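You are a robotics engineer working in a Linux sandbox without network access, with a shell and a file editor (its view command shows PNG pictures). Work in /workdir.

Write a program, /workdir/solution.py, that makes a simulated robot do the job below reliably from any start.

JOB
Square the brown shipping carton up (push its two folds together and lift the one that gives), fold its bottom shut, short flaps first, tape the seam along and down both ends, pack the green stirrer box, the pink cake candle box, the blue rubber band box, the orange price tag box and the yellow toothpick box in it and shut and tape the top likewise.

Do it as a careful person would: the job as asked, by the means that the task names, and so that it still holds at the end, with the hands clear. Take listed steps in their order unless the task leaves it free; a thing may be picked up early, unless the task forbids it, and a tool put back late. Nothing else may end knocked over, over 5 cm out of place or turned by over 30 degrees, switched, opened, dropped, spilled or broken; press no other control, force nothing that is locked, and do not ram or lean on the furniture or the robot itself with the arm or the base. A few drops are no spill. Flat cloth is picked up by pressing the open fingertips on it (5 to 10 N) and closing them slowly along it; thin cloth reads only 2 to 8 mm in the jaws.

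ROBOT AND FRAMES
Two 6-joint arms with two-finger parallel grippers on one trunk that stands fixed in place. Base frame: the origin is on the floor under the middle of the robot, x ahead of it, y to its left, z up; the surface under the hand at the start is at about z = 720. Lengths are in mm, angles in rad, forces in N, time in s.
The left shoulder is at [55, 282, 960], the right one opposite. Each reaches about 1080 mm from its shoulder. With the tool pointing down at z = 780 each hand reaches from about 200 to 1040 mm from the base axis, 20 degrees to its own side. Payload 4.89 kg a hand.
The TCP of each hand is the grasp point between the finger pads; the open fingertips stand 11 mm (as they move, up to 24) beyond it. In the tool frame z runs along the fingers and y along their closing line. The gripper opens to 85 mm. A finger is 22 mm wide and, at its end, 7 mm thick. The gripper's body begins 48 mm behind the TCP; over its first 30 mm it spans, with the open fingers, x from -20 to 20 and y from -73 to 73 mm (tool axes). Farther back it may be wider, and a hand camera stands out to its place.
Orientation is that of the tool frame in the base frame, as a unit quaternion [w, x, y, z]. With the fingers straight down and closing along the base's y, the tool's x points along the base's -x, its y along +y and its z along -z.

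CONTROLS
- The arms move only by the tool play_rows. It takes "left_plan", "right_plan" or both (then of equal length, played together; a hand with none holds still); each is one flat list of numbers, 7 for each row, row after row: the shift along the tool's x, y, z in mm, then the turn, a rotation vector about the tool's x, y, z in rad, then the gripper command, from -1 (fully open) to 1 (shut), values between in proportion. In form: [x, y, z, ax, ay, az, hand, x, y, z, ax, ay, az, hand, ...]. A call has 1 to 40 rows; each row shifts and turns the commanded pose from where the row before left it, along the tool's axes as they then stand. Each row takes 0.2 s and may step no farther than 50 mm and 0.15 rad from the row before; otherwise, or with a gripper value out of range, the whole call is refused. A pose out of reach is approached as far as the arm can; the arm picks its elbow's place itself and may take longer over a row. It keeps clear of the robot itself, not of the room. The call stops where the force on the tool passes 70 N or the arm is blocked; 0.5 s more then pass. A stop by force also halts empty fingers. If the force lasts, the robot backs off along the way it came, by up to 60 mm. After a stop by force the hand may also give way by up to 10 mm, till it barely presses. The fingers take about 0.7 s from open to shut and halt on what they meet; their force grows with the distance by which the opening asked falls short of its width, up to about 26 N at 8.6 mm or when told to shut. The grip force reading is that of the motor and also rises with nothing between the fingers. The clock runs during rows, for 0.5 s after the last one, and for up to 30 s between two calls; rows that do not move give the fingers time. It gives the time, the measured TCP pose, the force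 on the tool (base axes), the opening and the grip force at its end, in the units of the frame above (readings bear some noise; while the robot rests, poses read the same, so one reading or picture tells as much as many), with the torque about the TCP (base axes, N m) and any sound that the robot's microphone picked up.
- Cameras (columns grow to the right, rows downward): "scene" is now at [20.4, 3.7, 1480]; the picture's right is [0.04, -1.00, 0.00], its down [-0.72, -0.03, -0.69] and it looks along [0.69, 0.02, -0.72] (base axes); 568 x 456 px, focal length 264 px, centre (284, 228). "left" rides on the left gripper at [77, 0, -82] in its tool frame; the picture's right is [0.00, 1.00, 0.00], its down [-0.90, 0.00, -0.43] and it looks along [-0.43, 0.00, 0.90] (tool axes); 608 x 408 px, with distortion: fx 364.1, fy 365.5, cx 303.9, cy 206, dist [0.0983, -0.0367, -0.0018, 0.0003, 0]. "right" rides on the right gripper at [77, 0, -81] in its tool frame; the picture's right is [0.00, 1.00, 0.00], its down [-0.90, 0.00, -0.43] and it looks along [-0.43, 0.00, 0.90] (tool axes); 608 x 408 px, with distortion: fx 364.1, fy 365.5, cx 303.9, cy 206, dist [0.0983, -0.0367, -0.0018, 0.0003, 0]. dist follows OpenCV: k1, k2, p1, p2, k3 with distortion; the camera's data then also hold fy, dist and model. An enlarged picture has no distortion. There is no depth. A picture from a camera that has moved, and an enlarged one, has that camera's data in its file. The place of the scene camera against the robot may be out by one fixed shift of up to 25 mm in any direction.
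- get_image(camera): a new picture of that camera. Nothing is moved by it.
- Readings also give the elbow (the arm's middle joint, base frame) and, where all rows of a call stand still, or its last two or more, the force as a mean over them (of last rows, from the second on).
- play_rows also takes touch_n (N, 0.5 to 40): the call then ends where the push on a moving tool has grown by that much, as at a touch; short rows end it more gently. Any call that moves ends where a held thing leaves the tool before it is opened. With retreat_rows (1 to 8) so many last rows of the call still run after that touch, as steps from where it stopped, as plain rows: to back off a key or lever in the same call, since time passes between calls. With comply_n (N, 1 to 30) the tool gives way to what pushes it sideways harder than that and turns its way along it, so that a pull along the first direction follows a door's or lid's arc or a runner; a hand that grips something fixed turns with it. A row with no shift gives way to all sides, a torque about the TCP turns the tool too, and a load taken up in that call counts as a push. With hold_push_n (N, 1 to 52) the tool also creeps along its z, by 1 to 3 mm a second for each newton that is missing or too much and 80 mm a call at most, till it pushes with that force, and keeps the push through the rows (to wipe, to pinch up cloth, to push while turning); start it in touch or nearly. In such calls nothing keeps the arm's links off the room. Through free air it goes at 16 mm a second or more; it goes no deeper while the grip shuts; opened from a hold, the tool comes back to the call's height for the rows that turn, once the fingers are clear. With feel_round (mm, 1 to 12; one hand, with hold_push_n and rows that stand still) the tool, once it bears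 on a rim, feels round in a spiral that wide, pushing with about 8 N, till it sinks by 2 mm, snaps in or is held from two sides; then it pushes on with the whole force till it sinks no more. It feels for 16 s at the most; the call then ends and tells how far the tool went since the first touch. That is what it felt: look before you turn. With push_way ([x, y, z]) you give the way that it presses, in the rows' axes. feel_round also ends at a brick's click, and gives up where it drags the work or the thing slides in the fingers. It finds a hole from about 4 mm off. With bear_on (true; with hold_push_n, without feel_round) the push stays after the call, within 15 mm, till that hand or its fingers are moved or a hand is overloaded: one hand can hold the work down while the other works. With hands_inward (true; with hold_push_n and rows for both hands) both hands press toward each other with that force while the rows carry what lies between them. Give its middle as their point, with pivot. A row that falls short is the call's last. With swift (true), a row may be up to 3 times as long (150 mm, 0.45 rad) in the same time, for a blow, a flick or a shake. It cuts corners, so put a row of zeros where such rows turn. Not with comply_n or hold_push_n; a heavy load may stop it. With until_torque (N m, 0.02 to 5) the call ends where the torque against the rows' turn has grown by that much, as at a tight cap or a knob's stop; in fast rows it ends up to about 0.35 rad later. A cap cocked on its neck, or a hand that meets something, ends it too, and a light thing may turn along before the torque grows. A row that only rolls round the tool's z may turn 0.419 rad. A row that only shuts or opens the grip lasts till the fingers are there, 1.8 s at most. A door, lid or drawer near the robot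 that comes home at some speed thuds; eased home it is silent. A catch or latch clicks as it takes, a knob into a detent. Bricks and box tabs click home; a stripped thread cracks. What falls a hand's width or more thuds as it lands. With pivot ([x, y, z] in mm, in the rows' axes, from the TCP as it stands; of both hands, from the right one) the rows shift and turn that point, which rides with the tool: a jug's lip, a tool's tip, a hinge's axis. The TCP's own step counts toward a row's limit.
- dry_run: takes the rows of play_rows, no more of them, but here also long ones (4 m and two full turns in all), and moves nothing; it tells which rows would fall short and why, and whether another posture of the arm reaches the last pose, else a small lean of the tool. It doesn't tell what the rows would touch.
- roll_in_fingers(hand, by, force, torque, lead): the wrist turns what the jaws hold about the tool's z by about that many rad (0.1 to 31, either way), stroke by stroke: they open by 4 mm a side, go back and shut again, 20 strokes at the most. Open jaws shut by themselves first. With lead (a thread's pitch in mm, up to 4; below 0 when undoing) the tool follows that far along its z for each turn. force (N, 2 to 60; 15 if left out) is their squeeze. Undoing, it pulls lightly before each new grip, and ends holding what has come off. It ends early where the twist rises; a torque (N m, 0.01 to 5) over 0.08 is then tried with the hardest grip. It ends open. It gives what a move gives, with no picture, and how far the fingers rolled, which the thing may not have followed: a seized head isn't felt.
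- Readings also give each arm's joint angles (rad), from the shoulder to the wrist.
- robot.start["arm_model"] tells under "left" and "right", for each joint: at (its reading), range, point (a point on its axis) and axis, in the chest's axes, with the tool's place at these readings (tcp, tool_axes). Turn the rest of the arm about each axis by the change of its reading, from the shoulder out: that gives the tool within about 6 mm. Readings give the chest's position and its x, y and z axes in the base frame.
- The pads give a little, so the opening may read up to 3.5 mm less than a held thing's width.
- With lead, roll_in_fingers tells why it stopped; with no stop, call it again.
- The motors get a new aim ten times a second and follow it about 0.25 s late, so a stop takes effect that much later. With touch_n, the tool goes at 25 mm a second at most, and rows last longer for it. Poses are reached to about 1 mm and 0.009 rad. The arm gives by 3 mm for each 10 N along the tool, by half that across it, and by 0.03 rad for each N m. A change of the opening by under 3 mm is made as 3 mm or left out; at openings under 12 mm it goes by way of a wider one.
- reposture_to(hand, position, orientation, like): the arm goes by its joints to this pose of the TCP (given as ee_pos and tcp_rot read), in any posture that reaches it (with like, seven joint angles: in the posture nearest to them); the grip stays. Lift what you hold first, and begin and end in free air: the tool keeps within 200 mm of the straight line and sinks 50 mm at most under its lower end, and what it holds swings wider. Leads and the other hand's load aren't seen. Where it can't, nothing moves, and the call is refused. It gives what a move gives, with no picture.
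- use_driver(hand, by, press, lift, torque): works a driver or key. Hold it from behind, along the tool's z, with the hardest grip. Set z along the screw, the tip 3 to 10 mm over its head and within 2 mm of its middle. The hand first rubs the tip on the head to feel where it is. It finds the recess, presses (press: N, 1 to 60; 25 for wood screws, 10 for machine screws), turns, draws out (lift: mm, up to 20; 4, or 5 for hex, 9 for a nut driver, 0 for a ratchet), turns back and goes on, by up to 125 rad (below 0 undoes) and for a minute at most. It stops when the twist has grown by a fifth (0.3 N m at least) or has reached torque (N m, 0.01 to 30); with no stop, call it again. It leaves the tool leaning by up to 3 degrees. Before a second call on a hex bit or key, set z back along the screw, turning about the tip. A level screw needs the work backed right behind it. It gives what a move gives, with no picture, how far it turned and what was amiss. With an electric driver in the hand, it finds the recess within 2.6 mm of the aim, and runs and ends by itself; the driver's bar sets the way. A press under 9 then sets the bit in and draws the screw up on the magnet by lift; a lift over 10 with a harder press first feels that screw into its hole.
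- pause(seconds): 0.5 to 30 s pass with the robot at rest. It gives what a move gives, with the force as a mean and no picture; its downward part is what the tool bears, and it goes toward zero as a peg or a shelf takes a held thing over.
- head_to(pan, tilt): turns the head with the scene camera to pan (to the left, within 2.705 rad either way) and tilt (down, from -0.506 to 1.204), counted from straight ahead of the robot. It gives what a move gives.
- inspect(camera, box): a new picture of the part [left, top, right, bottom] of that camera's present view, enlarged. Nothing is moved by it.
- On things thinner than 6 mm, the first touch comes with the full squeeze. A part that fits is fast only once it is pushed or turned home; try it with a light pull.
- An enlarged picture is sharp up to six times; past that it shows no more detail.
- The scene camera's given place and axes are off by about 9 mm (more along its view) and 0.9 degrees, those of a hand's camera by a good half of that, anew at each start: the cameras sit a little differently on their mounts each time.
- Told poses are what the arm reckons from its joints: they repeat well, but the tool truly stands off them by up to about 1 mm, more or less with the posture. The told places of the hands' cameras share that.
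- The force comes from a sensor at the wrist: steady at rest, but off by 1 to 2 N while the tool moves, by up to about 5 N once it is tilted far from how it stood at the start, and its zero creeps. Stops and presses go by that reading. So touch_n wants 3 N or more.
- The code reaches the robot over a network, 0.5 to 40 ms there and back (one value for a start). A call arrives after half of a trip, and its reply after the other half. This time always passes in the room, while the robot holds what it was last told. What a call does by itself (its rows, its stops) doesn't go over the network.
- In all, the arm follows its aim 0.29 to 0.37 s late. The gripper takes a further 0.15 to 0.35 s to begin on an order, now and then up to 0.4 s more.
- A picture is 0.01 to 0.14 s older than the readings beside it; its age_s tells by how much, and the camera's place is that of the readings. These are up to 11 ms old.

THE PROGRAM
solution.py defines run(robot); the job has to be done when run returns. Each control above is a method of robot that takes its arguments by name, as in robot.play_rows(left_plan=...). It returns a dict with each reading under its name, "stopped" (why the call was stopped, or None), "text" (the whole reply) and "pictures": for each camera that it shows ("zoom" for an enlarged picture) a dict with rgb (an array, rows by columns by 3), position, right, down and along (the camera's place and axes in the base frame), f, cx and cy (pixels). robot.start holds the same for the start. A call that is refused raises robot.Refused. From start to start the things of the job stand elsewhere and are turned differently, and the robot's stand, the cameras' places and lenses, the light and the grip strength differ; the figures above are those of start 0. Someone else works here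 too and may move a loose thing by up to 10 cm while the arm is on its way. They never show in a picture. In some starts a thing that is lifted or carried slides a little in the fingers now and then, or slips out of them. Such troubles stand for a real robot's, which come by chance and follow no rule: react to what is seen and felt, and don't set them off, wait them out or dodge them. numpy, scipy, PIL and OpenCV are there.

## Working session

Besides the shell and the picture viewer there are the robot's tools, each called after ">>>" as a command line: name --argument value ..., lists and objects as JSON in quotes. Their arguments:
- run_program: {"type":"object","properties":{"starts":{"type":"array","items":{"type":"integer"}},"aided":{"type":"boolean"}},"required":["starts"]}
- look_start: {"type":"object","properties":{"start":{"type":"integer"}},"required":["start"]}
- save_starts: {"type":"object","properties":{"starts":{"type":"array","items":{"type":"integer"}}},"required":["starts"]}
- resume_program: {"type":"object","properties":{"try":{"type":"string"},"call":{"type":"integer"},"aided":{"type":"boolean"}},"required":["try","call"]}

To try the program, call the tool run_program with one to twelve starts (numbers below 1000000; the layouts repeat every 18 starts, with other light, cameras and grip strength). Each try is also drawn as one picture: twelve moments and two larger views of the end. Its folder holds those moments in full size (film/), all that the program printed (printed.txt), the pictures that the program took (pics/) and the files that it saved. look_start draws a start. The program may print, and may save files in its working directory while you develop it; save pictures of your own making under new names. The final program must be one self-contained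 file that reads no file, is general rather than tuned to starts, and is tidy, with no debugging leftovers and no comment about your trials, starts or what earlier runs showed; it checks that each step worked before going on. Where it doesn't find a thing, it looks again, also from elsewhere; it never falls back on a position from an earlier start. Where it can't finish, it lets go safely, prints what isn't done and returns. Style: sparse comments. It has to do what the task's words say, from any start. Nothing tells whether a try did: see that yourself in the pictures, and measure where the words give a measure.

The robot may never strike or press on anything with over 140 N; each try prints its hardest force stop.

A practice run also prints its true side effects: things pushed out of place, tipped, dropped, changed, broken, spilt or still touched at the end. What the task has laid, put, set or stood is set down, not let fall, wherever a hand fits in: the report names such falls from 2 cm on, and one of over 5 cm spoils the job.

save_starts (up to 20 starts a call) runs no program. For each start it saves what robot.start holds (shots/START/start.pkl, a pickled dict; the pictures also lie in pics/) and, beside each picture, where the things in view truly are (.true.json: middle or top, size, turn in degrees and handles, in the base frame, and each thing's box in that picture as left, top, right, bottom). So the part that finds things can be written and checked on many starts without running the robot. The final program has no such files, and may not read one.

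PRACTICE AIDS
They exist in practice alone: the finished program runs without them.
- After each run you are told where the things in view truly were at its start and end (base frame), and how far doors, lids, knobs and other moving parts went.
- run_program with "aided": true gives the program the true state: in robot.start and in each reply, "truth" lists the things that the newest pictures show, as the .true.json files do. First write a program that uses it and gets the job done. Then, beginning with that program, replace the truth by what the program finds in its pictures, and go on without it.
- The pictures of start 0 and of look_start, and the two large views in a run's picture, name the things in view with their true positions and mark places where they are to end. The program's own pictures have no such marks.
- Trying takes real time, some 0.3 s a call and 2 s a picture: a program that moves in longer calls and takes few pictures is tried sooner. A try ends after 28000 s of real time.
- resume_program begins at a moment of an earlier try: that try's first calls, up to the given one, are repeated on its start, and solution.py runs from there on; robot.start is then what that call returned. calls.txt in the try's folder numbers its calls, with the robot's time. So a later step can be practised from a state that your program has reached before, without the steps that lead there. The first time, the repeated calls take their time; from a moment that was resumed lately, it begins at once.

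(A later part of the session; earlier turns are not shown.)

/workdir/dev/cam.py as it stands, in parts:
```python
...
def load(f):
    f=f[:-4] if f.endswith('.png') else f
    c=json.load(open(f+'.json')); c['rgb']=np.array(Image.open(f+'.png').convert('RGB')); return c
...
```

View /tmp/m.png

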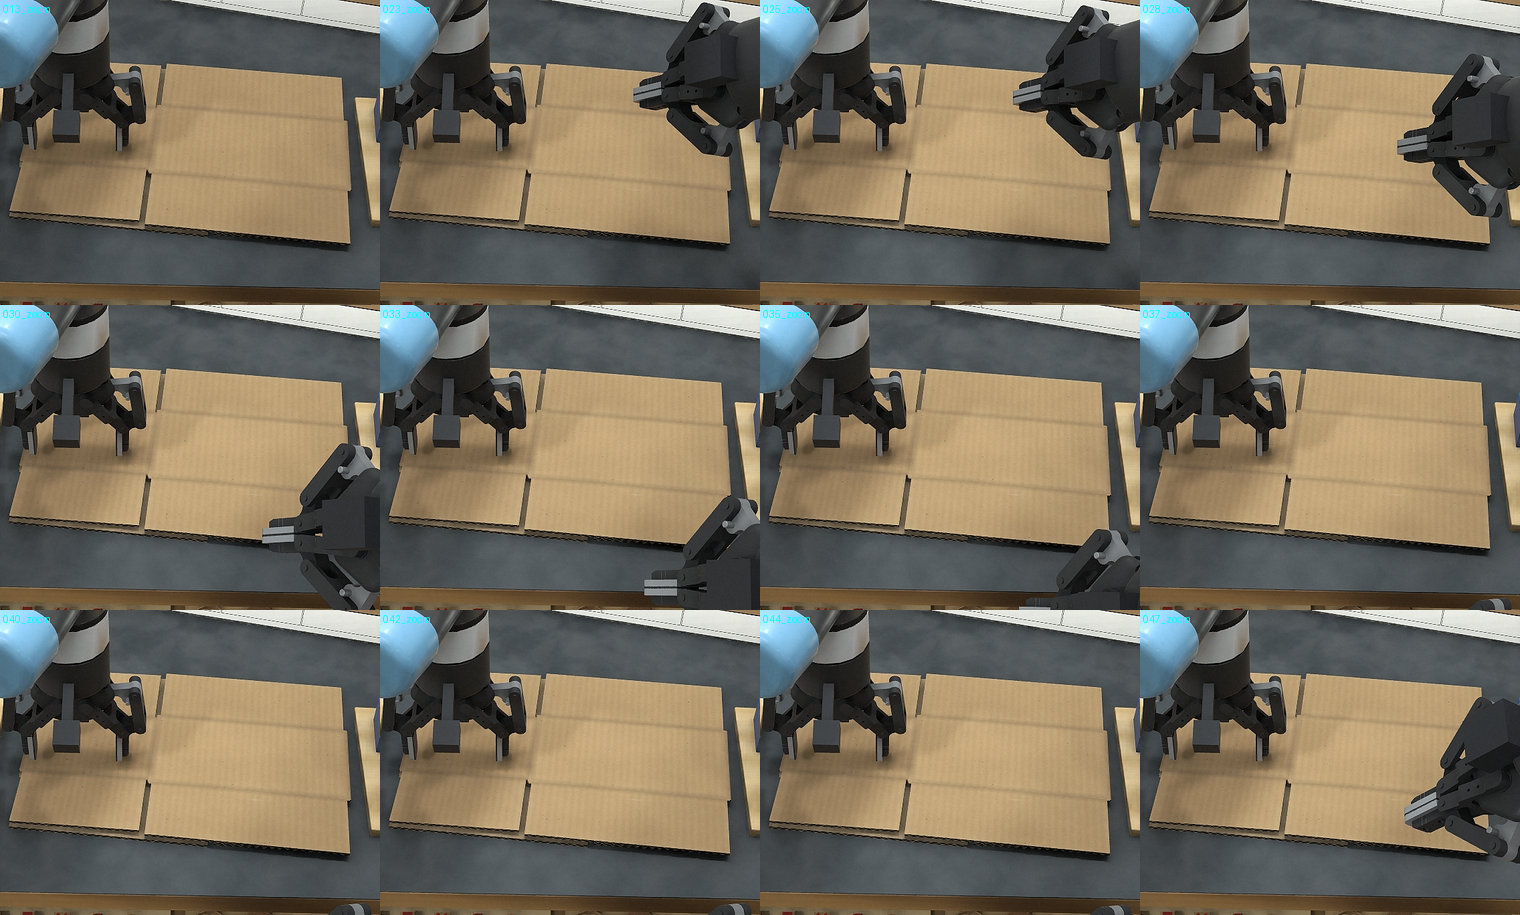

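```bash
cd /workdir; ls; ls dev runs; cat dev/base.py
```

```text
dev
pics
runs
shots
solution.py
start0
dev:
base.py
cam.py
e.py
e_sq.py
last.sh
mont.py

runs:
002_start0
003_start0
004_start0
005_start0
006_start0
007_start0
008_start0
009_start0
010_start0
010_start18
import numpy as np, time, json
import cv2
from scipy.spatial.transform import Rotation as Rot
np.set_printoptions(precision=1, suppress=True, linewidth=200)
def q2R(q): return Rot.from_quat([q[1],q[2],q[3],q[0]]).as_matrix()
DOWN=np.diag([-1.,1,-1])
def Rz(a): return Rot.from_euler('z',a,degrees=True).as_matrix()
def Ry(a): return Rot.from_euler('y',a,degrees=True).as_matrix()
def Rx(a): return Rot.from_euler('x',a,degrees=True).as_matrix()
def V(*a): return np.array(a,float)
HANDS=('left','right')
class Bot:
    def __init__(s,robot):
        s.robot=robot; s.r=robot.start; s.n=0
        if 'left_ee_pos' not in s.r: s.r=robot.pause(seconds=0.5)
        s.g={h:float(np.clip(1-2*s.r[h+'_finger_gap']/85,-1,1)) for h in HANDS}
        s.cmd={h:s.meas(h) for h in HANDS}
    def meas(s,h): return np.array(s.r[h+'_ee_pos']),q2R(s.r[h+'_tcp_rot'])
    def F(s,h): return np.array(s.r[h+'_contact_force'])
    def show(s,tag=''):
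        print(tag,'t=%.1f'%s.r['t'],'stop',s.r['stopped'],' | '.join('%s p%s F%s gap %.1f'%(h[0],s.meas(h)[0],s.F(h),s.r[h+'_finger_gap']) for h in HANDS))
    def play(s,paths,**kw):
        n=max(len(p) for p in paths.values())
        for a in range(0,n,40):
            plans={}
            for h,path in paths.items():
                p,R=s.cmd[h]; rows=[]
                for i in range(a,min(n,a+40)):
                    p1,R1,g=path[min(i,len(path)-1)]
                    rows+=list(R.T@(p1-p))+list(Rot.from_matrix(R.T@R1).as_rotvec())+[g]
                    p,R=p1,R1
                s.cmd[h]=(p,R); s.g[h]=g
                plans[h+'_plan']=[round(float(x),5) for x in rows]
            s.r=s.robot.play_rows(**plans,**kw); s.n+=1
            if s.r['stopped']:
                for h in paths: s.cmd[h]=s.meas(h)
                return s.r['stopped']
    def seg(s,a,b,n):
        w=Rot.from_matrix(a[1].T@b[1]).as_rotvec()
        return [(a[0]+(b[0]-a[0])*i/n,a[1]@Rot.from_rotvec(w*i/n).as_matrix(),b[2]) for i in range(1,n+1)]
    def steps(s,a,b,v,w):
        return max(1,int(np.ceil(max(np.linalg.norm(b[0]-a[0])/v,Rot.from_matrix(a[1].T@b[1]).magnitude()/w))))
    def move(s,left=None,right=None,v=35,w=0.14,**kw):
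        way={h:(x if isinstance(x,list) else [x]) for h,x in (('left',left),('right',right)) if x is not None}
        cur={h:s.cmd[h]+(s.g[h],) for h in way}; paths={h:[] for h in way}
        for i in range(max(len(x) for x in way.values())):
            nxt={}
            for h,x in way.items():
                t=list(x[min(i,len(x)-1)])+[None,None]
                nxt[h]=(cur[h][0] if t[0] is None else np.array(t[0],float),cur[h][1] if t[1] is None else t[1],cur[h][2] if t[2] is None else t[2])
            n=max(s.steps(cur[h],nxt[h],v,w) for h in way)
            for h in way: paths[h]+=s.seg(cur[h],nxt[h],n)
            cur=nxt
        return s.play(paths,**kw)
    def grip(s,left=None,right=None):
        return s.play({h:[s.cmd[h]+(g,)] for h,g in (('left',left),('right',right)) if g is not None})
    def truth(s,cam='scene',box=None,only='carton'):
        r=s.robot.inspect(camera=cam,box=box) if box else s.robot.get_image(camera=cam)
        T=r.get('truth',[])
        T=T['things'] if isinstance(T,dict) else T
        out={t['name'].replace('brown shipping ',''):t for t in T}
        if only:
            print('   truth:','; '.join('%s %s%s'%(k.replace('carton ',''),[int(x) for x in t.get('centre',t.get('top'))],(' @%.0f'%t['now']) if 'now' in t else ' y%.0f t%s'%(t['yaw'],t.get('tilt'))) for k,t in out.items() if only in k))
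        return out
def G(gap): return 1-2*gap/85.
def tip(p,R,d=23.7): return (np.array(p,float)-R[:,2]*d,R)
def done(): print('\n'*5+' '*3000)
ROLLER=V(141.5,-50.5,0)
def gun_axes(alpha,yaw=0):
    # handle leans alpha from vertical toward the robot; columns u, v, w
    a=np.radians(alpha)
    return Rz(yaw)@np.array([[np.sin(a),0,-np.cos(a)],[np.cos(a),0,np.sin(a)],[0,-1,0]]).T
```

```bash
cd /workdir; cat dev/e_sq.py; cat dev/cam.py; cat dev/last.sh; cat dev/mont.py; cat /tmp/starts.txt | head -60
```

```text
def expA(b,robot):
    BOX=[220,140,380,280]
    c=V(731.7,-59.6,0)
    RL=Rz(-93)@DOWN; RR=Rz(87)@DOWN
    b.move(right=([c[0],c[1],760],Rz(-6)@DOWN),left=([640,200,900],RL,G(60)))
    b.move(right=([c[0],c[1],728],),v=10,touch_n=6)
    z=b.cmd['right'][0][2]-4
    b.move(right=[([c[0],c[1],z],),([622,-58,z],Rz(4)@DOWN)],v=12,w=0.03); b.show('slid')
    b.move(right=[([622,-58,800],),([608,-250,800],RR,1)]); T=b.truth(box=BOX)
    C=V(*T['carton']['centre']); Q=Rz(T['carton']['yaw']+90); O=V(C[0],C[1],720)
    def edge(y,z,lean,side,x):
        R=Q@Rx(-side*lean)@Rz(-90*side)@DOWN
        return tip(O+Q@V(x,y,z)+R[:,0]*11,R,20.2 if side>0 else 23.7)
    b.move(left=[edge(109,50,9,1,-4),edge(109,8,9,1,-4)],right=[edge(-252,50,-3,-1,-32),edge(-252,1,-3,-1,-32)],v=20)
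    b.move(left=edge(109,-1,9,1,-4),v=2,touch_n=3); b.show('table')
    dz=b.meas('left')[0][2]-edge(109,3.44,9,1,-4)[0][2]+0.3; print('dz',dz)
    b.move(left=edge(109,3.6+dz,9,1,-4))
    b.move(left=edge(100,3.6+dz,9,1,-4),right=edge(-240,1,-3,-1,-32),v=2); b.show('push'); b.truth(box=BOX,only='wall')
    def poses(th):
        a=np.radians(th); sh=np.interp(th,[0,15,80],[0,0,150]); B=V(-105+sh,3.5)
        A=B+210*V(np.cos(a),np.sin(a)); Cc=B+V(-140,0); d=(Cc-A)/np.linalg.norm(Cc-A)
        pre=np.interp(th,[0,10,25],[5,5,2.5]); A=A+d*pre
        lean=np.interp(th,[0,30,105],[-3,-3,48]); up=1+max(0,22*np.sin(np.radians(lean)))
        return edge(A[0],A[1]+dz,np.interp(th,[0,30,90],[9,9,0]),1,-4), edge(Cc[0]-3.5*np.sin(a)+np.interp(th,[0,10,25,90],[5,5,2.5,1])+min(0,up/np.tan(a)),up,lean,-1,-32)
    def go(ths,both=True):
        P=[poses(t) for t in ths]
        s=b.move(left=[p[0] for p in P],right=[p[1] for p in P] if both else None,v=12); b.show('th%d'%ths[-1]); b.truth(box=BOX,only='wall')
    go([3,4,6,8]); 
    if abs(b.F('left')[1])>25: return
    go(range(10,31,5)); go(range(35,71,5)); go(range(75,106,5))
    b.move(right=(b.cmd['right'][0]+V(0,-130,40),)); b.move(right=([600,-350,950],RR))
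    go(range(110,131,5),False); go(range(135,151,5),False)
    go(range(145,119,-5),False); go(range(115,99,-5),False); go(range(95,79,-5),False)
    b.move(left=(b.cmd['left'][0]+V(0,100,40),),v=10); b.truth(box=BOX)
    b.r=robot.pause(seconds=5); b.truth(box=BOX,only='wall')
def expB(b,robot):
    BOX=[250,190,360,280]
    Rg=Rz(8); pg=V(758,-478,749); be=np.radians(55)
    Rt=np.array([[np.cos(be),0,np.sin(be)],[0,-1,0],[np.sin(be),0,-np.cos(be)]]).T; pt=V(-75,-18,0)
    R=Rg@Rt; p=pg+Rg@pt
    b.move(right=(p+V(0,0,200),Rz(170)@DOWN),left=([720,50,760],DOWN))
    b.move(right=[(p-R[:,2]*80,R)]); b.show('above')
    b.move(right=(p,R),v=15); b.grip(right=1); b.show('grip'); robot.get_image(camera='right')
    b.move(right=(p+V(0,0,120),),left=([720,50,740],),v=15); b.r=robot.pause(seconds=0.5); b.show('lift'); print(b.r['right_moment'],b.r['right_finger_force'],b.r['right_joint angles']); b.truth('right',only='gun')
    def gun(r,al):
        Gx=gun_axes(al); return (V(*r)+Gx@(pt-ROLLER),Gx@Rt)
    def look(tag): b.show(tag); print('   M',b.r['right_moment'],b.r['text'].split('\n')[-1]); b.truth(box=BOX,only='gun')
    b.move(right=[(p+V(0,0,300),),gun([700,-130,800],35),gun([700,-130,760],35)]); b.r=robot.pause(seconds=0.5); look('hover'); print(b.r['right_joint angles'])
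    b.move(right=gun([700,-130,730],35),v=3,touch_n=4); look('touch')
    z=(b.cmd['right'][0]-gun([0,0,0],35)[0])[2]; print('z',z)
    b.move(right=gun([700,-130,z-3],35),v=3); look('press')
    b.move(right=gun([640,-130,z-3],35),v=8); look('draw')
    b.move(right=[gun([605,-130,z-3],35),gun([590,-130,z-13],35),gun([560,-130,z-13],35)],v=8); look('draw')
    b.move(right=[gun([535,-130,z-13],35),gun([520,-130,z-25],35)],v=6); look('edge')
    b.move(right=[gun([520,-130,z-60],35)],v=6); look('down')
    for al in (50,60,75):
        b.move(right=[gun([520,-130,z-65],al)],v=6,w=0.05); look('tilt%d'%al)
    b.move(right=[gun([520,-130,z-95],75)],v=6); look('pull')
    b.move(right=[gun([470,-130,z-60],45)],v=10); look('away')
def run(robot):
    b=Bot(robot)
    (expA if abs(robot.start['pictures']['scene']['f']-264.3)<0.05 else expB)(b,robot)
    done()
import numpy as np, json, cv2
from PIL import Image
def load(f):
    f=f[:-4] if f.endswith('.png') else f
    c=json.load(open(f+'.json')); c['rgb']=np.array(Image.open(f+'.png').convert('RGB')); return c
def proj(c,P):
    P=np.asarray(P,float)-np.array(c['position']); z=P@np.array(c['along'])
    x=P@np.array(c['right'])/z; y=P@np.array(c['down'])/z
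    if c.get('dist') is not None:
        k1,k2,p1,p2,k3=c['dist']; r2=x*x+y*y; k=1+r2*(k1+r2*(k2+r2*k3))
        x,y=x*k+2*p1*x*y+p2*(r2+2*x*x), y*k+p1*(r2+2*y*y)+2*p2*x*y
    return np.stack([c['cx']+c['f']*x,c['cy']+c.get('fy',c['f'])*y],-1)
def ray(c,u,v):
    K=np.array([[c['f'],0,c['cx']],[0,c.get('fy',c['f']),c['cy']],[0,0,1]])
    x,y=cv2.undistortPoints(np.array([[[u,v]]],float),K,np.array(c.get('dist',[0]*5),float))[0,0]
    return np.array(c['along'])+x*np.array(c['right'])+y*np.array(c['down'])
def back(c,u,v,z):
    d=ray(c,u,v); p=np.array(c['position']); return p+d*(z-p[2])/d[2]
def rect(c,o,ex,ey,xr,yr,s=3,grid=10):
    X,Y=np.meshgrid(np.arange(xr[0],xr[1],1/s),np.arange(yr[1],yr[0],-1/s))
    uv=proj(c,np.array(o)+X[...,None]*np.array(ex)+Y[...,None]*np.array(ey)).astype(np.float32)
    im=cv2.remap(c['rgb'],uv[...,0]-.5,uv[...,1]-.5,cv2.INTER_CUBIC)
    if grid:
        o2=im.copy()
        for x in range(int(np.ceil(xr[0]/grid))*grid,xr[1],grid):
            u=int((x-xr[0])*s); cv2.line(o2,(u,0),(u,im.shape[0]),(0,255,255) if x%(5*grid)==0 else (200,200,200),1)
        for y in range(int(np.ceil(yr[0]/grid))*grid,yr[1],grid):
            v=int((yr[1]-y)*s); cv2.line(o2,(0,v),(im.shape[1],v),(0,255,255) if y%(5*grid)==0 else (200,200,200),1)
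        im=cv2.addWeighted(im,.75,o2,.25,0)
        for x in range(int(np.ceil(xr[0]/grid/5))*grid*5,xr[1],grid*5): cv2.putText(im,str(x),(int((x-xr[0])*s),12),0,.4,(0,255,255))
        for y in range(int(np.ceil(yr[0]/grid/5))*grid*5,yr[1],grid*5): cv2.putText(im,str(y),(0,int((yr[1]-y)*s)),0,.4,(0,255,255))
    return im
#!/bin/bash
# last.sh [cols width pattern] : print the newest try's log and make a montage of its pictures
cd /workdir; date +%T; d=${D:-$(ls -d runs/* | tail -1)}; echo $d; grep -v '^ *$' $d/printed.txt | sed 's/stop None //; s/the force on the tool changed by as much as was asked.*tool got/TOUCH/' | cut -c1-${CW:-420}; tail -1 $d/calls.txt
fs=$(ls $d/pics/*${3:-}.png | grep -v /000_ | tail -${N:-12})
[ -n "$fs" ] && python3 dev/mont.py /tmp/m.png ${1:-4} ${2:-380} $fs
import sys
from PIL import Image, ImageDraw
# usage: mont.py out cols width files...
out,cols,w=sys.argv[1],int(sys.argv[2]),int(sys.argv[3]); fs=sys.argv[4:]
ims=[Image.open(f).convert('RGB') for f in fs]
ims=[i.resize((w,int(i.height*w/i.width)),Image.LANCZOS) for i in ims]
h=max(i.height for i in ims); rows=(len(ims)+cols-1)//cols
W=Image.new('RGB',(w*cols,h*rows))
for k,(i,f) in enumerate(zip(ims,fs)):
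    ImageDraw.Draw(i).text((3,3),f.split('/')[-1][:-4],fill=(0,255,255))
    W.paste(i,((k%cols)*w,(k//cols)*h))
W.save(out)
== start 0 [671.7, 264.7, 1021.8] [678.2, -234.0, 1047.5] [0.0, 0.0, 960.1] [0.035, 0.806]
   brown shipping carton [739.0, 10.0, 722.0] [210.0, 101.0, 4.0] -96.0
   green stirrer box [625.0, 222.0, 747.0] [118.0, 45.0, 30.0] -92.0
   brown shipping carton inside [695.0, 14.0, 793.0] [198.0, 128.0] -96.0
   pink cake candle box [710.0, 222.0, 745.0] [100.0, 50.0, 26.0] -86.0
   blue rubber band box [755.0, -306.0, 749.0] [75.0, 52.0, 34.0] -96.0
   orange price tag box [792.0, 222.0, 746.0] [82.0, 40.0, 28.0] -93.0
   yellow toothpick box [665.0, -302.0, 747.0] [75.0, 42.0, 30.0] -90.0
   long goods board [750.0, 222.0, 730.0] [150.0, 330.0, 20.0] -90.0
   short goods board [713.0, -304.0, 726.0] [110.0, 180.0, 12.0] -93.0
   brown shipping carton back wall [726.0, -129.0, 731.0] [716.0, -234.0, 729.0] 178.0
   rubber ball [875.0, 222.0, 754.0] [45.0, 45.0, 45.0] -90.0
   brown shipping carton left wall [743.0, 45.0, 728.0] [736.0, -25.0, 729.0] 2.0
== start 1 [544.2, 135.2, 986.0] [681.4, -416.9, 971.9] [0.0, 0.1, 960.0] [-0.019, 0.75]
   brown shipping carton [808.0, -48.0, 722.0] [210.0, 101.0, 4.0] -91.0
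   green stirrer box [722.0, 189.0, 747.0] [118.0, 45.0, 30.0] -95.0
   brown shipping carton inside [764.0, -47.0, 793.0] [198.0, 128.0] -91.0
   pink cake candle box [807.0, 184.0, 745.0] [100.0, 50.0, 26.0] -89.0
   blue rubber band box [836.0, -373.0, 749.0] [75.0, 52.0, 34.0] -100.0
   orange price tag box [950.0, 115.0, 746.0] [82.0, 40.0, 28.0] 2.0
   yellow toothpick box [747.0, -362.0, 747.0] [75.0, 42.0, 30.0] -94.0
   short goods board [795.0, -368.0, 726.0] [110.0, 180.0, 12.0] -97.0
   red tape gun [843.0, -517.0, 749.0] [307.0, 125.0, 58.0] 3.0
   brown shipping carton right wall [805.0, -223.0, 724.0] [806.0, -153.0, 723.0] 2.0
   brown shipping carton back wall [806.0, -188.0, 731.0] [803.0, -293.0, 729.0] 178.0
== start 2 [596.6, 245.1, 977.2] [739.2, -325.6, 957.6] [-0.0, -0.2, 959.9] [-0.005, 0.808]
   brown shipping carton [763.0, 9.0, 722.0] [210.0, 101.0, 4.0] -90.0
   green stirrer box [623.0, 222.0, 747.0] [118.0, 45.0, 30.0] -94.0
   brown shipping carton inside [718.0, 9.0, 793.0] [198.0, 128.0] -90.0
   pink cake candle box [708.0, 219.0, 745.0] [100.0, 50.0, 26.0] -88.0
   blue rubber band box [718.0, -304.0, 749.0] [75.0, 52.0, 34.0] -91.0
   orange price tag box [862.0, 269.0, 746.0] [82.0, 40.0, 28.0] 177.0
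   yellow toothpick box [628.0, -307.0, 747.0] [75.0, 42.0, 30.0] -85.0
   short goods board [676.0, -306.0, 726.0] [110.0, 180.0, 12.0] -88.0
   red tape gun [760.0, -473.0, 749.0] [307.0, 125.0, 58.0] 10.0
   brown shipping carton right wall [762.0, -166.0, 724.0] [762.0, -96.0, 723.0] 2.0
   long goods board [748.0, 217.0, 730.0] [150.0, 330.0, 20.0] -92.0
   brown shipping carton back wall [762.0, -131.0, 731.0] [762.0, -236.0, 729.0] 178.0
== start 3 [693.2, 291.7, 1011.3] [595.1, -306.6, 999.0] [0.0, 0.1, 960.1] [-0.15, 0.719]
   brown shipping carton [736.0, 7.0, 722.0] [210.0, 101.0, 4.0] -92.0
   green stirrer box [618.0, 225.0, 747.0] [118.0, 45.0, 30.0] -96.0
   brown shipping carton inside [691.0, 8.0, 793.0] [198.0, 128.0] -92.0
   pink cake candle box [702.0, 219.0, 745.0] [100.0, 50.0, 26.0] -90.0
   blue rubber band box [711.0, -306.0, 749.0] [75.0, 52.0, 34.0] -87.0
   orange price tag box [809.0, 297.0, 744.0] [82.0, 40.0, 28.0] -56.0
   yellow toothpick box [622.0, -316.0, 747.0] [75.0, 42.0, 30.0] -81.0
   short goods board [670.0, -311.0, 726.0] [110.0, 180.0, 12.0] -84.0
   long goods board [742.0, 217.0, 730.0] [150.0, 330.0, 20.0] -94.0
   rubber ball [867.0, 208.0, 754.0] [45.0, 45.0, 45.0] -94.0
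   brown shipping carton right wall [730.0, -169.0, 724.0] [732.0, -98.0, 723.0] 2.0
   brown shipping carton back wall [731.0, -133.0, 731.0] [728.0, -238.0, 729.0] 178.0
   red tape gun [753.0, -475.0, 749.0] [307.0, 125.0, 58.0] 10.0
== start 4 [548.9, 116.2, 1056.2] [629.6, -414.2, 1062.4] [-0.1, 0.1, 960.1] [0.03, 0.567]
   brown shipping carton [849.0, -99.0, 722.0] [210.0, 101.0, 4.0] -93.0
   green stirrer box [709.0, 123.0, 747.0] [118.0, 45.0, 30.0] -94.0
   brown shipping carton inside [805.0, -96.0, 793.0] [198.0, 128.0] -93.0
   pink cake candle box [794.0, 120.0, 745.0] [100.0, 50.0, 26.0] -88.0
   blue rubber band box [828.0, -400.0, 749.0] [75.0, 52.0, 34.0] -95.0
   orange price tag box [875.0, 71.0, 746.0] [82.0, 40.0, 28.0] -115.0
   yellow toothpick box [739.0, -396.0, 747.0] [75.0, 42.0, 30.0] -89.0
```

View /workdir/start0/pics/000_scene.png

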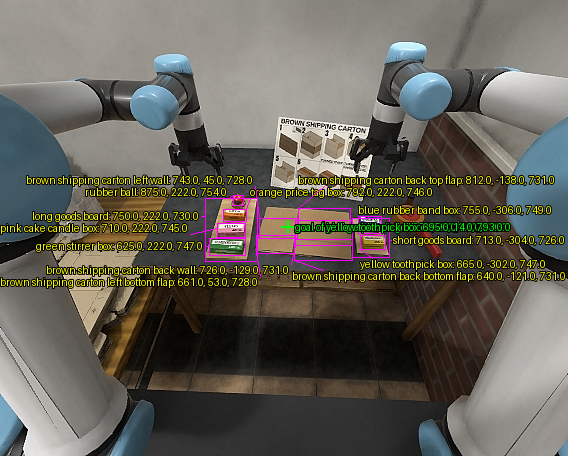

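```bash
cd /workdir; python3 - <<'E'
import pickle, json, numpy as np
np.set_printoptions(precision=3,suppress=True)
s=pickle.load(open('shots/0/start.pkl','rb'))
print(s.keys())
print(json.dumps(s['arm_model'],default=lambda x:np.asarray(x).tolist())[:3500])
E
ls runs/002_start0/pics runs/003_start0/pics runs/004_start0/pics runs/010_start18/pics; ls pics; cat shots/0/pics/*scene*.true.json | head -c 3500
```

```text
dict_keys(['stopped', 'text', 't', 'left_ee_pos', 'left_tcp_rot', 'left_contact_force', 'left_moment', 'left_finger_gap', 'left_finger_force', 'left_joint angles', 'left_elbow', 'right_ee_pos', 'right_tcp_rot', 'right_contact_force', 'right_moment', 'right_finger_gap', 'right_finger_force', 'right_joint angles', 'right_elbow', 'chest position', 'chest axes', 'head pan, tilt', 'pictures', 'arm_model'])
{"left": {"at": [0.03456, 0.32847, 0.0, 1.49627, 1.82509, 1.5708, 0.03403], "range": [[-2.96706, 2.96706], [-1.65806, 1.95477], [0.0, 0.0], [0.03491, 2.86234], [-1.15192, 4.76475], [-2.96706, 2.96706], [-3.05433, 3.05433]], "point": [[60.0, 420.0, 0.0], [55.2, 282.1, 0.0], [55.2, 282.1, 0.0], [196.8, 408.3, 402.3], [576.0, 395.2, 303.8], [571.6, 268.3, 303.8], [671.6, 264.8, 203.8]], "axis": [[0.0, 0.0, -1.0], [0.0345, 0.9994, 0.0], [0.0, 0.0, 0.0], [0.0345, 0.9994, 0.0], [-0.0345, -0.9994, 0.0], [0.9994, -0.0345, 0.0004], [-0.0004, 0.0, 1.0]], "slides": [false, false, false, false, false, false, false], "tcp": [671.6, 264.8, 61.8], "tool_axes": [[-1.0, 0.0005, -0.0004], [0.0005, 1.0, 0.0], [0.0004, 0.0, -1.0]]}, "right": {"at": [0.08343, 0.34976, 0.0, 1.39975, 1.75039, 1.57167, 0.08308], "range": [[-2.96706, 2.96706], [-1.65806, 1.95477], [0.0, 0.0], [0.03491, 2.86234], [-1.15192, 4.76475], [-2.96706, 2.96706], [-3.05433, 3.05433]], "point": [[60.0, -420.0,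 0.0], [48.5, -282.5, 0.0], [48.5, -282.5, 0.0], [204.5, -400.9, 399.3], [588.9, -368.7, 329.6], [578.4, -242.2, 329.6], [678.1, -233.9, 229.6]], "axis": [[0.0, 0.0, 1.0], [-0.0834, 0.9965, 0.0], [0.0, 0.0, 0.0], [-0.0834, 0.9965, 0.0], [0.0834, -0.9965, 0.0], [-0.9965, -0.0834, -0.0007], [0.0008, -0.0008, -1.0]], "slides": [false, false, false, false, false, false, false], "tcp": [678.2, -234.0, 87.6], "tool_axes": [[-1.0, -0.0005, -0.0008], [-0.0005, 1.0, -0.0008], [0.0008, -0.0008, -1.0]]}}
runs/002_start0/pics:
000_left.json
000_left.png
000_right.json
000_right.png
000_scene.json
000_scene.png
003_zoom.json
003_zoom.png
004_zoom.json
004_zoom.png
005_right.json
005_right.png
008_right.json
008_right.png
010_right.json
010_right.png
012_right.json
012_right.png
016_right.json
016_right.png
020_right.json
020_right.png

runs/003_start0/pics:
000_left.json
000_left.png
000_right.json
000_right.png
000_scene.json
000_scene.png
002_right.json
002_right.png
004_right.json
004_right.png
007_right.json
007_right.png
009_right.json
009_right.png
011_right.json
011_right.png
014_right.json
014_right.png
017_right.json
017_right.png
018_zoom.json
018_zoom.png

runs/004_start0/pics:
000_left.json
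000_left.png
000_right.json
000_right.png
000_scene.json
000_scene.png
006_zoom.json
006_zoom.png
008_zoom.json
008_zoom.png
012_zoom.json
012_zoom.png
014_zoom.json
014_zoom.png
016_zoom.json
016_zoom.png
018_zoom.json
018_zoom.png
022_zoom.json
022_zoom.png
025_zoom.json
025_zoom.png
029_zoom.json
029_zoom.png
032_zoom.json
032_zoom.png
034_zoom.json
034_zoom.png
037_zoom.json
037_zoom.png
039_zoom.json
039_zoom.png

runs/010_start18/pics:
000_left.json
000_left.png
000_right.json
000_right.png
000_scene.json
000_scene.png
006_right.json
006_right.png
010_right.json
010_right.png
013_zoom.json
013_zoom.png
023_zoom.json
023_zoom.png
025_zoom.json
025_zoom.png
028_zoom.json
028_zoom.png
030_zoom.json
030_zoom.png
033_zoom.json
033_zoom.png
035_zoom.json
035_zoom.png
037_zoom.json
037_zoom.png
040_zoom.json
040_zoom.png
042_zoom.json
042_zoom.png
044_zoom.json
044_zoom.png
047_zoom.json
047_zoom.png
{"time_s": 0.0, "things": [{"name": "brown shipping carton", "centre": [739.0, 10.0, 722.0], "size": [210.0, 101.0, 4.0], "yaw": -96.0, "tilt": 0, "foot_top_z": [720.0, 723.0]}, {"name": "green stirrer box", "centre": [625.0, 222.0, 747.0], "size": [118.0, 45.0, 30.0], "yaw": -92.0, "tilt": 0, "foot_top_z": [732.0, 762.0], "box": [209, 238, 245, 255]}, {"name": "brown shipping carton inside", "top": [695.0, 14.0, 793.0], "size": [198.0, 128.0], "yaw": -96.0}, {"name": "pink cake candle box", "centre": [710.0, 222.0, 745.0], "size": [100.0, 50.0, 26.0], "yaw": -86.0, "tilt": 0, "foot_top_z": [732.0, 758.0], "box": [217, 223, 245, 237]}, {"name": "blue rubber band box", "centre": [755.0, -306.0, 749.0], "size": [75.0, 52.0, 34.0], "yaw": -96.0, "tilt": 0, "foot_top_z": [732.0, 766.0], "box": [358, 216, 381, 233]}, {"name": "orange price tag box", "centre": [792.0, 222.0, 746.0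], "size": [82.0, 40.0, 28.0], "yaw": -93.0, "tilt": 0, "foot_top_z": [732.0, 760.0], "box": [223, 209, 246, 221]}, {"name": "yellow toothpick box", "centre": [665.0, -302.0, 747.0], "size": [75.0, 42.0, 30.0], "yaw": -90.0, "tilt": 0, "foot_top_z": [732.0, 762.0], "box": [360, 235, 385, 249]}, {"name": "long goods board", "centre": [750.0, 222.0, 730.0], "size": [150.0, 330.0, 20.0], "yaw": -90.0, "tilt": 0, "foot_top_z": [720.0, 740.0], "box": [205, 198, 257, 261]}, {"name": "short goods board", "centre": [713.0, -304.0, 726.0], "size": [110.0, 180.0, 12.0], "yaw": -93.0, "tilt": 0, "foot_top_z": [720.0, 732.0], "box": [352, 218, 389, 257]}, {"name": "brown shipping carton right bottom flap", "centre": [640.0, -156.0, 724.0], "handles": [[615.0, -131.0, 723.0]], "moves": "turns", "axis": [0.1, 0.99, -0.03], "pivot": [676.0, -160.0, 724.0], "now": -0.0, "shut_open": [90.0, 0.0]}, {"name": "brown shipping carton back wall", "centre": [726.0, -129.0, 731.0], "moves": "turns", "axis": [-1.0, 0.1, 0.0], "pivot": [716.0, -234.0, 729.0], "now": 178.0, "shut_open": [90.0, 0.0], "box": [295, 220, 352, 245]}, {"name": "brown shipping carton back bottom flap", "centre": [640.0, -121.0, 731.0], "handles": [[609.0, -152.0, 731.0]], "moves": "turns", "axis": [-0.1, -1.0, 0.0], "pivot": [675.0, -124.0, 731.0], "now": 0.0, "shut_open": [90.0, 0.0], "box": [294, 239, 352, 260]}, {"name": "rubber ball", "centre": [875.0, 222.0, 754.0], "size": [45.0, 45.0, 45.0], "yaw": -90.0, "tilt": 0, "foot_top_z": [732.0, 777.0], "box": [233, 195, 243, 205]}, {"name": "brown shipping carton back top flap", "centre": [812.0, -138.0, 731.0], "handles": [[839.0, -140.0, 731.0]], "moves": "turns", "axis": [0.1, 1.0, 0.0], "pivot": [776.0, -134.0, 731.0], "now": 0.0, "shut_open": [90.0, 0.0], "box": [298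, 208, 350, 225]}, {"name": "brown shipping carton left bottom flap", "centre": [661.0, 53.0, 728.0], "handles": [[631.0, 33.0, 729.0]], "moves": "turns", "axis": [-0.1, -0.99, 0.03], "pivot": [696.0, 49.0, 728.0], "now": 0.0, "shut_open": [90.0, 0.0], "box": [256, 235, 294, 253]}, {"name": "brown shipping carton left wall", "centre": [743.0, 45.0, 728.0], "moves": "turns", "axis": [-1.0, 0.1, 0.0], "pivot": [736.0, -25.0, 729.0], "now": 2.0, "shut_open": [90.0, 0.0], "box": [259, 218, 297, 238]}]}
```

```bash
cd /workdir; python3 dev/mont.py /tmp/m.png 3 560 runs/002_start0/pics/003_zoom.png runs/002_start0/pics/004_zoom.png runs/002_start0/pics/005_right.png runs/002_start0/pics/008_right.png runs/002_start0/pics/010_right.png runs/002_start0/pics/012_right.png runs/002_start0/pics/016_right.png runs/002_start0/pics/020_right.png runs/010_start18/pics/006_right.png;  python3 dev/mont.py /tmp/m2.png 3 560 runs/003_start0/pics/0{02,04,07,09,11,14,17}_right.png runs/003_start0/pics/018_zoom.png
```

```text
(no output)
```

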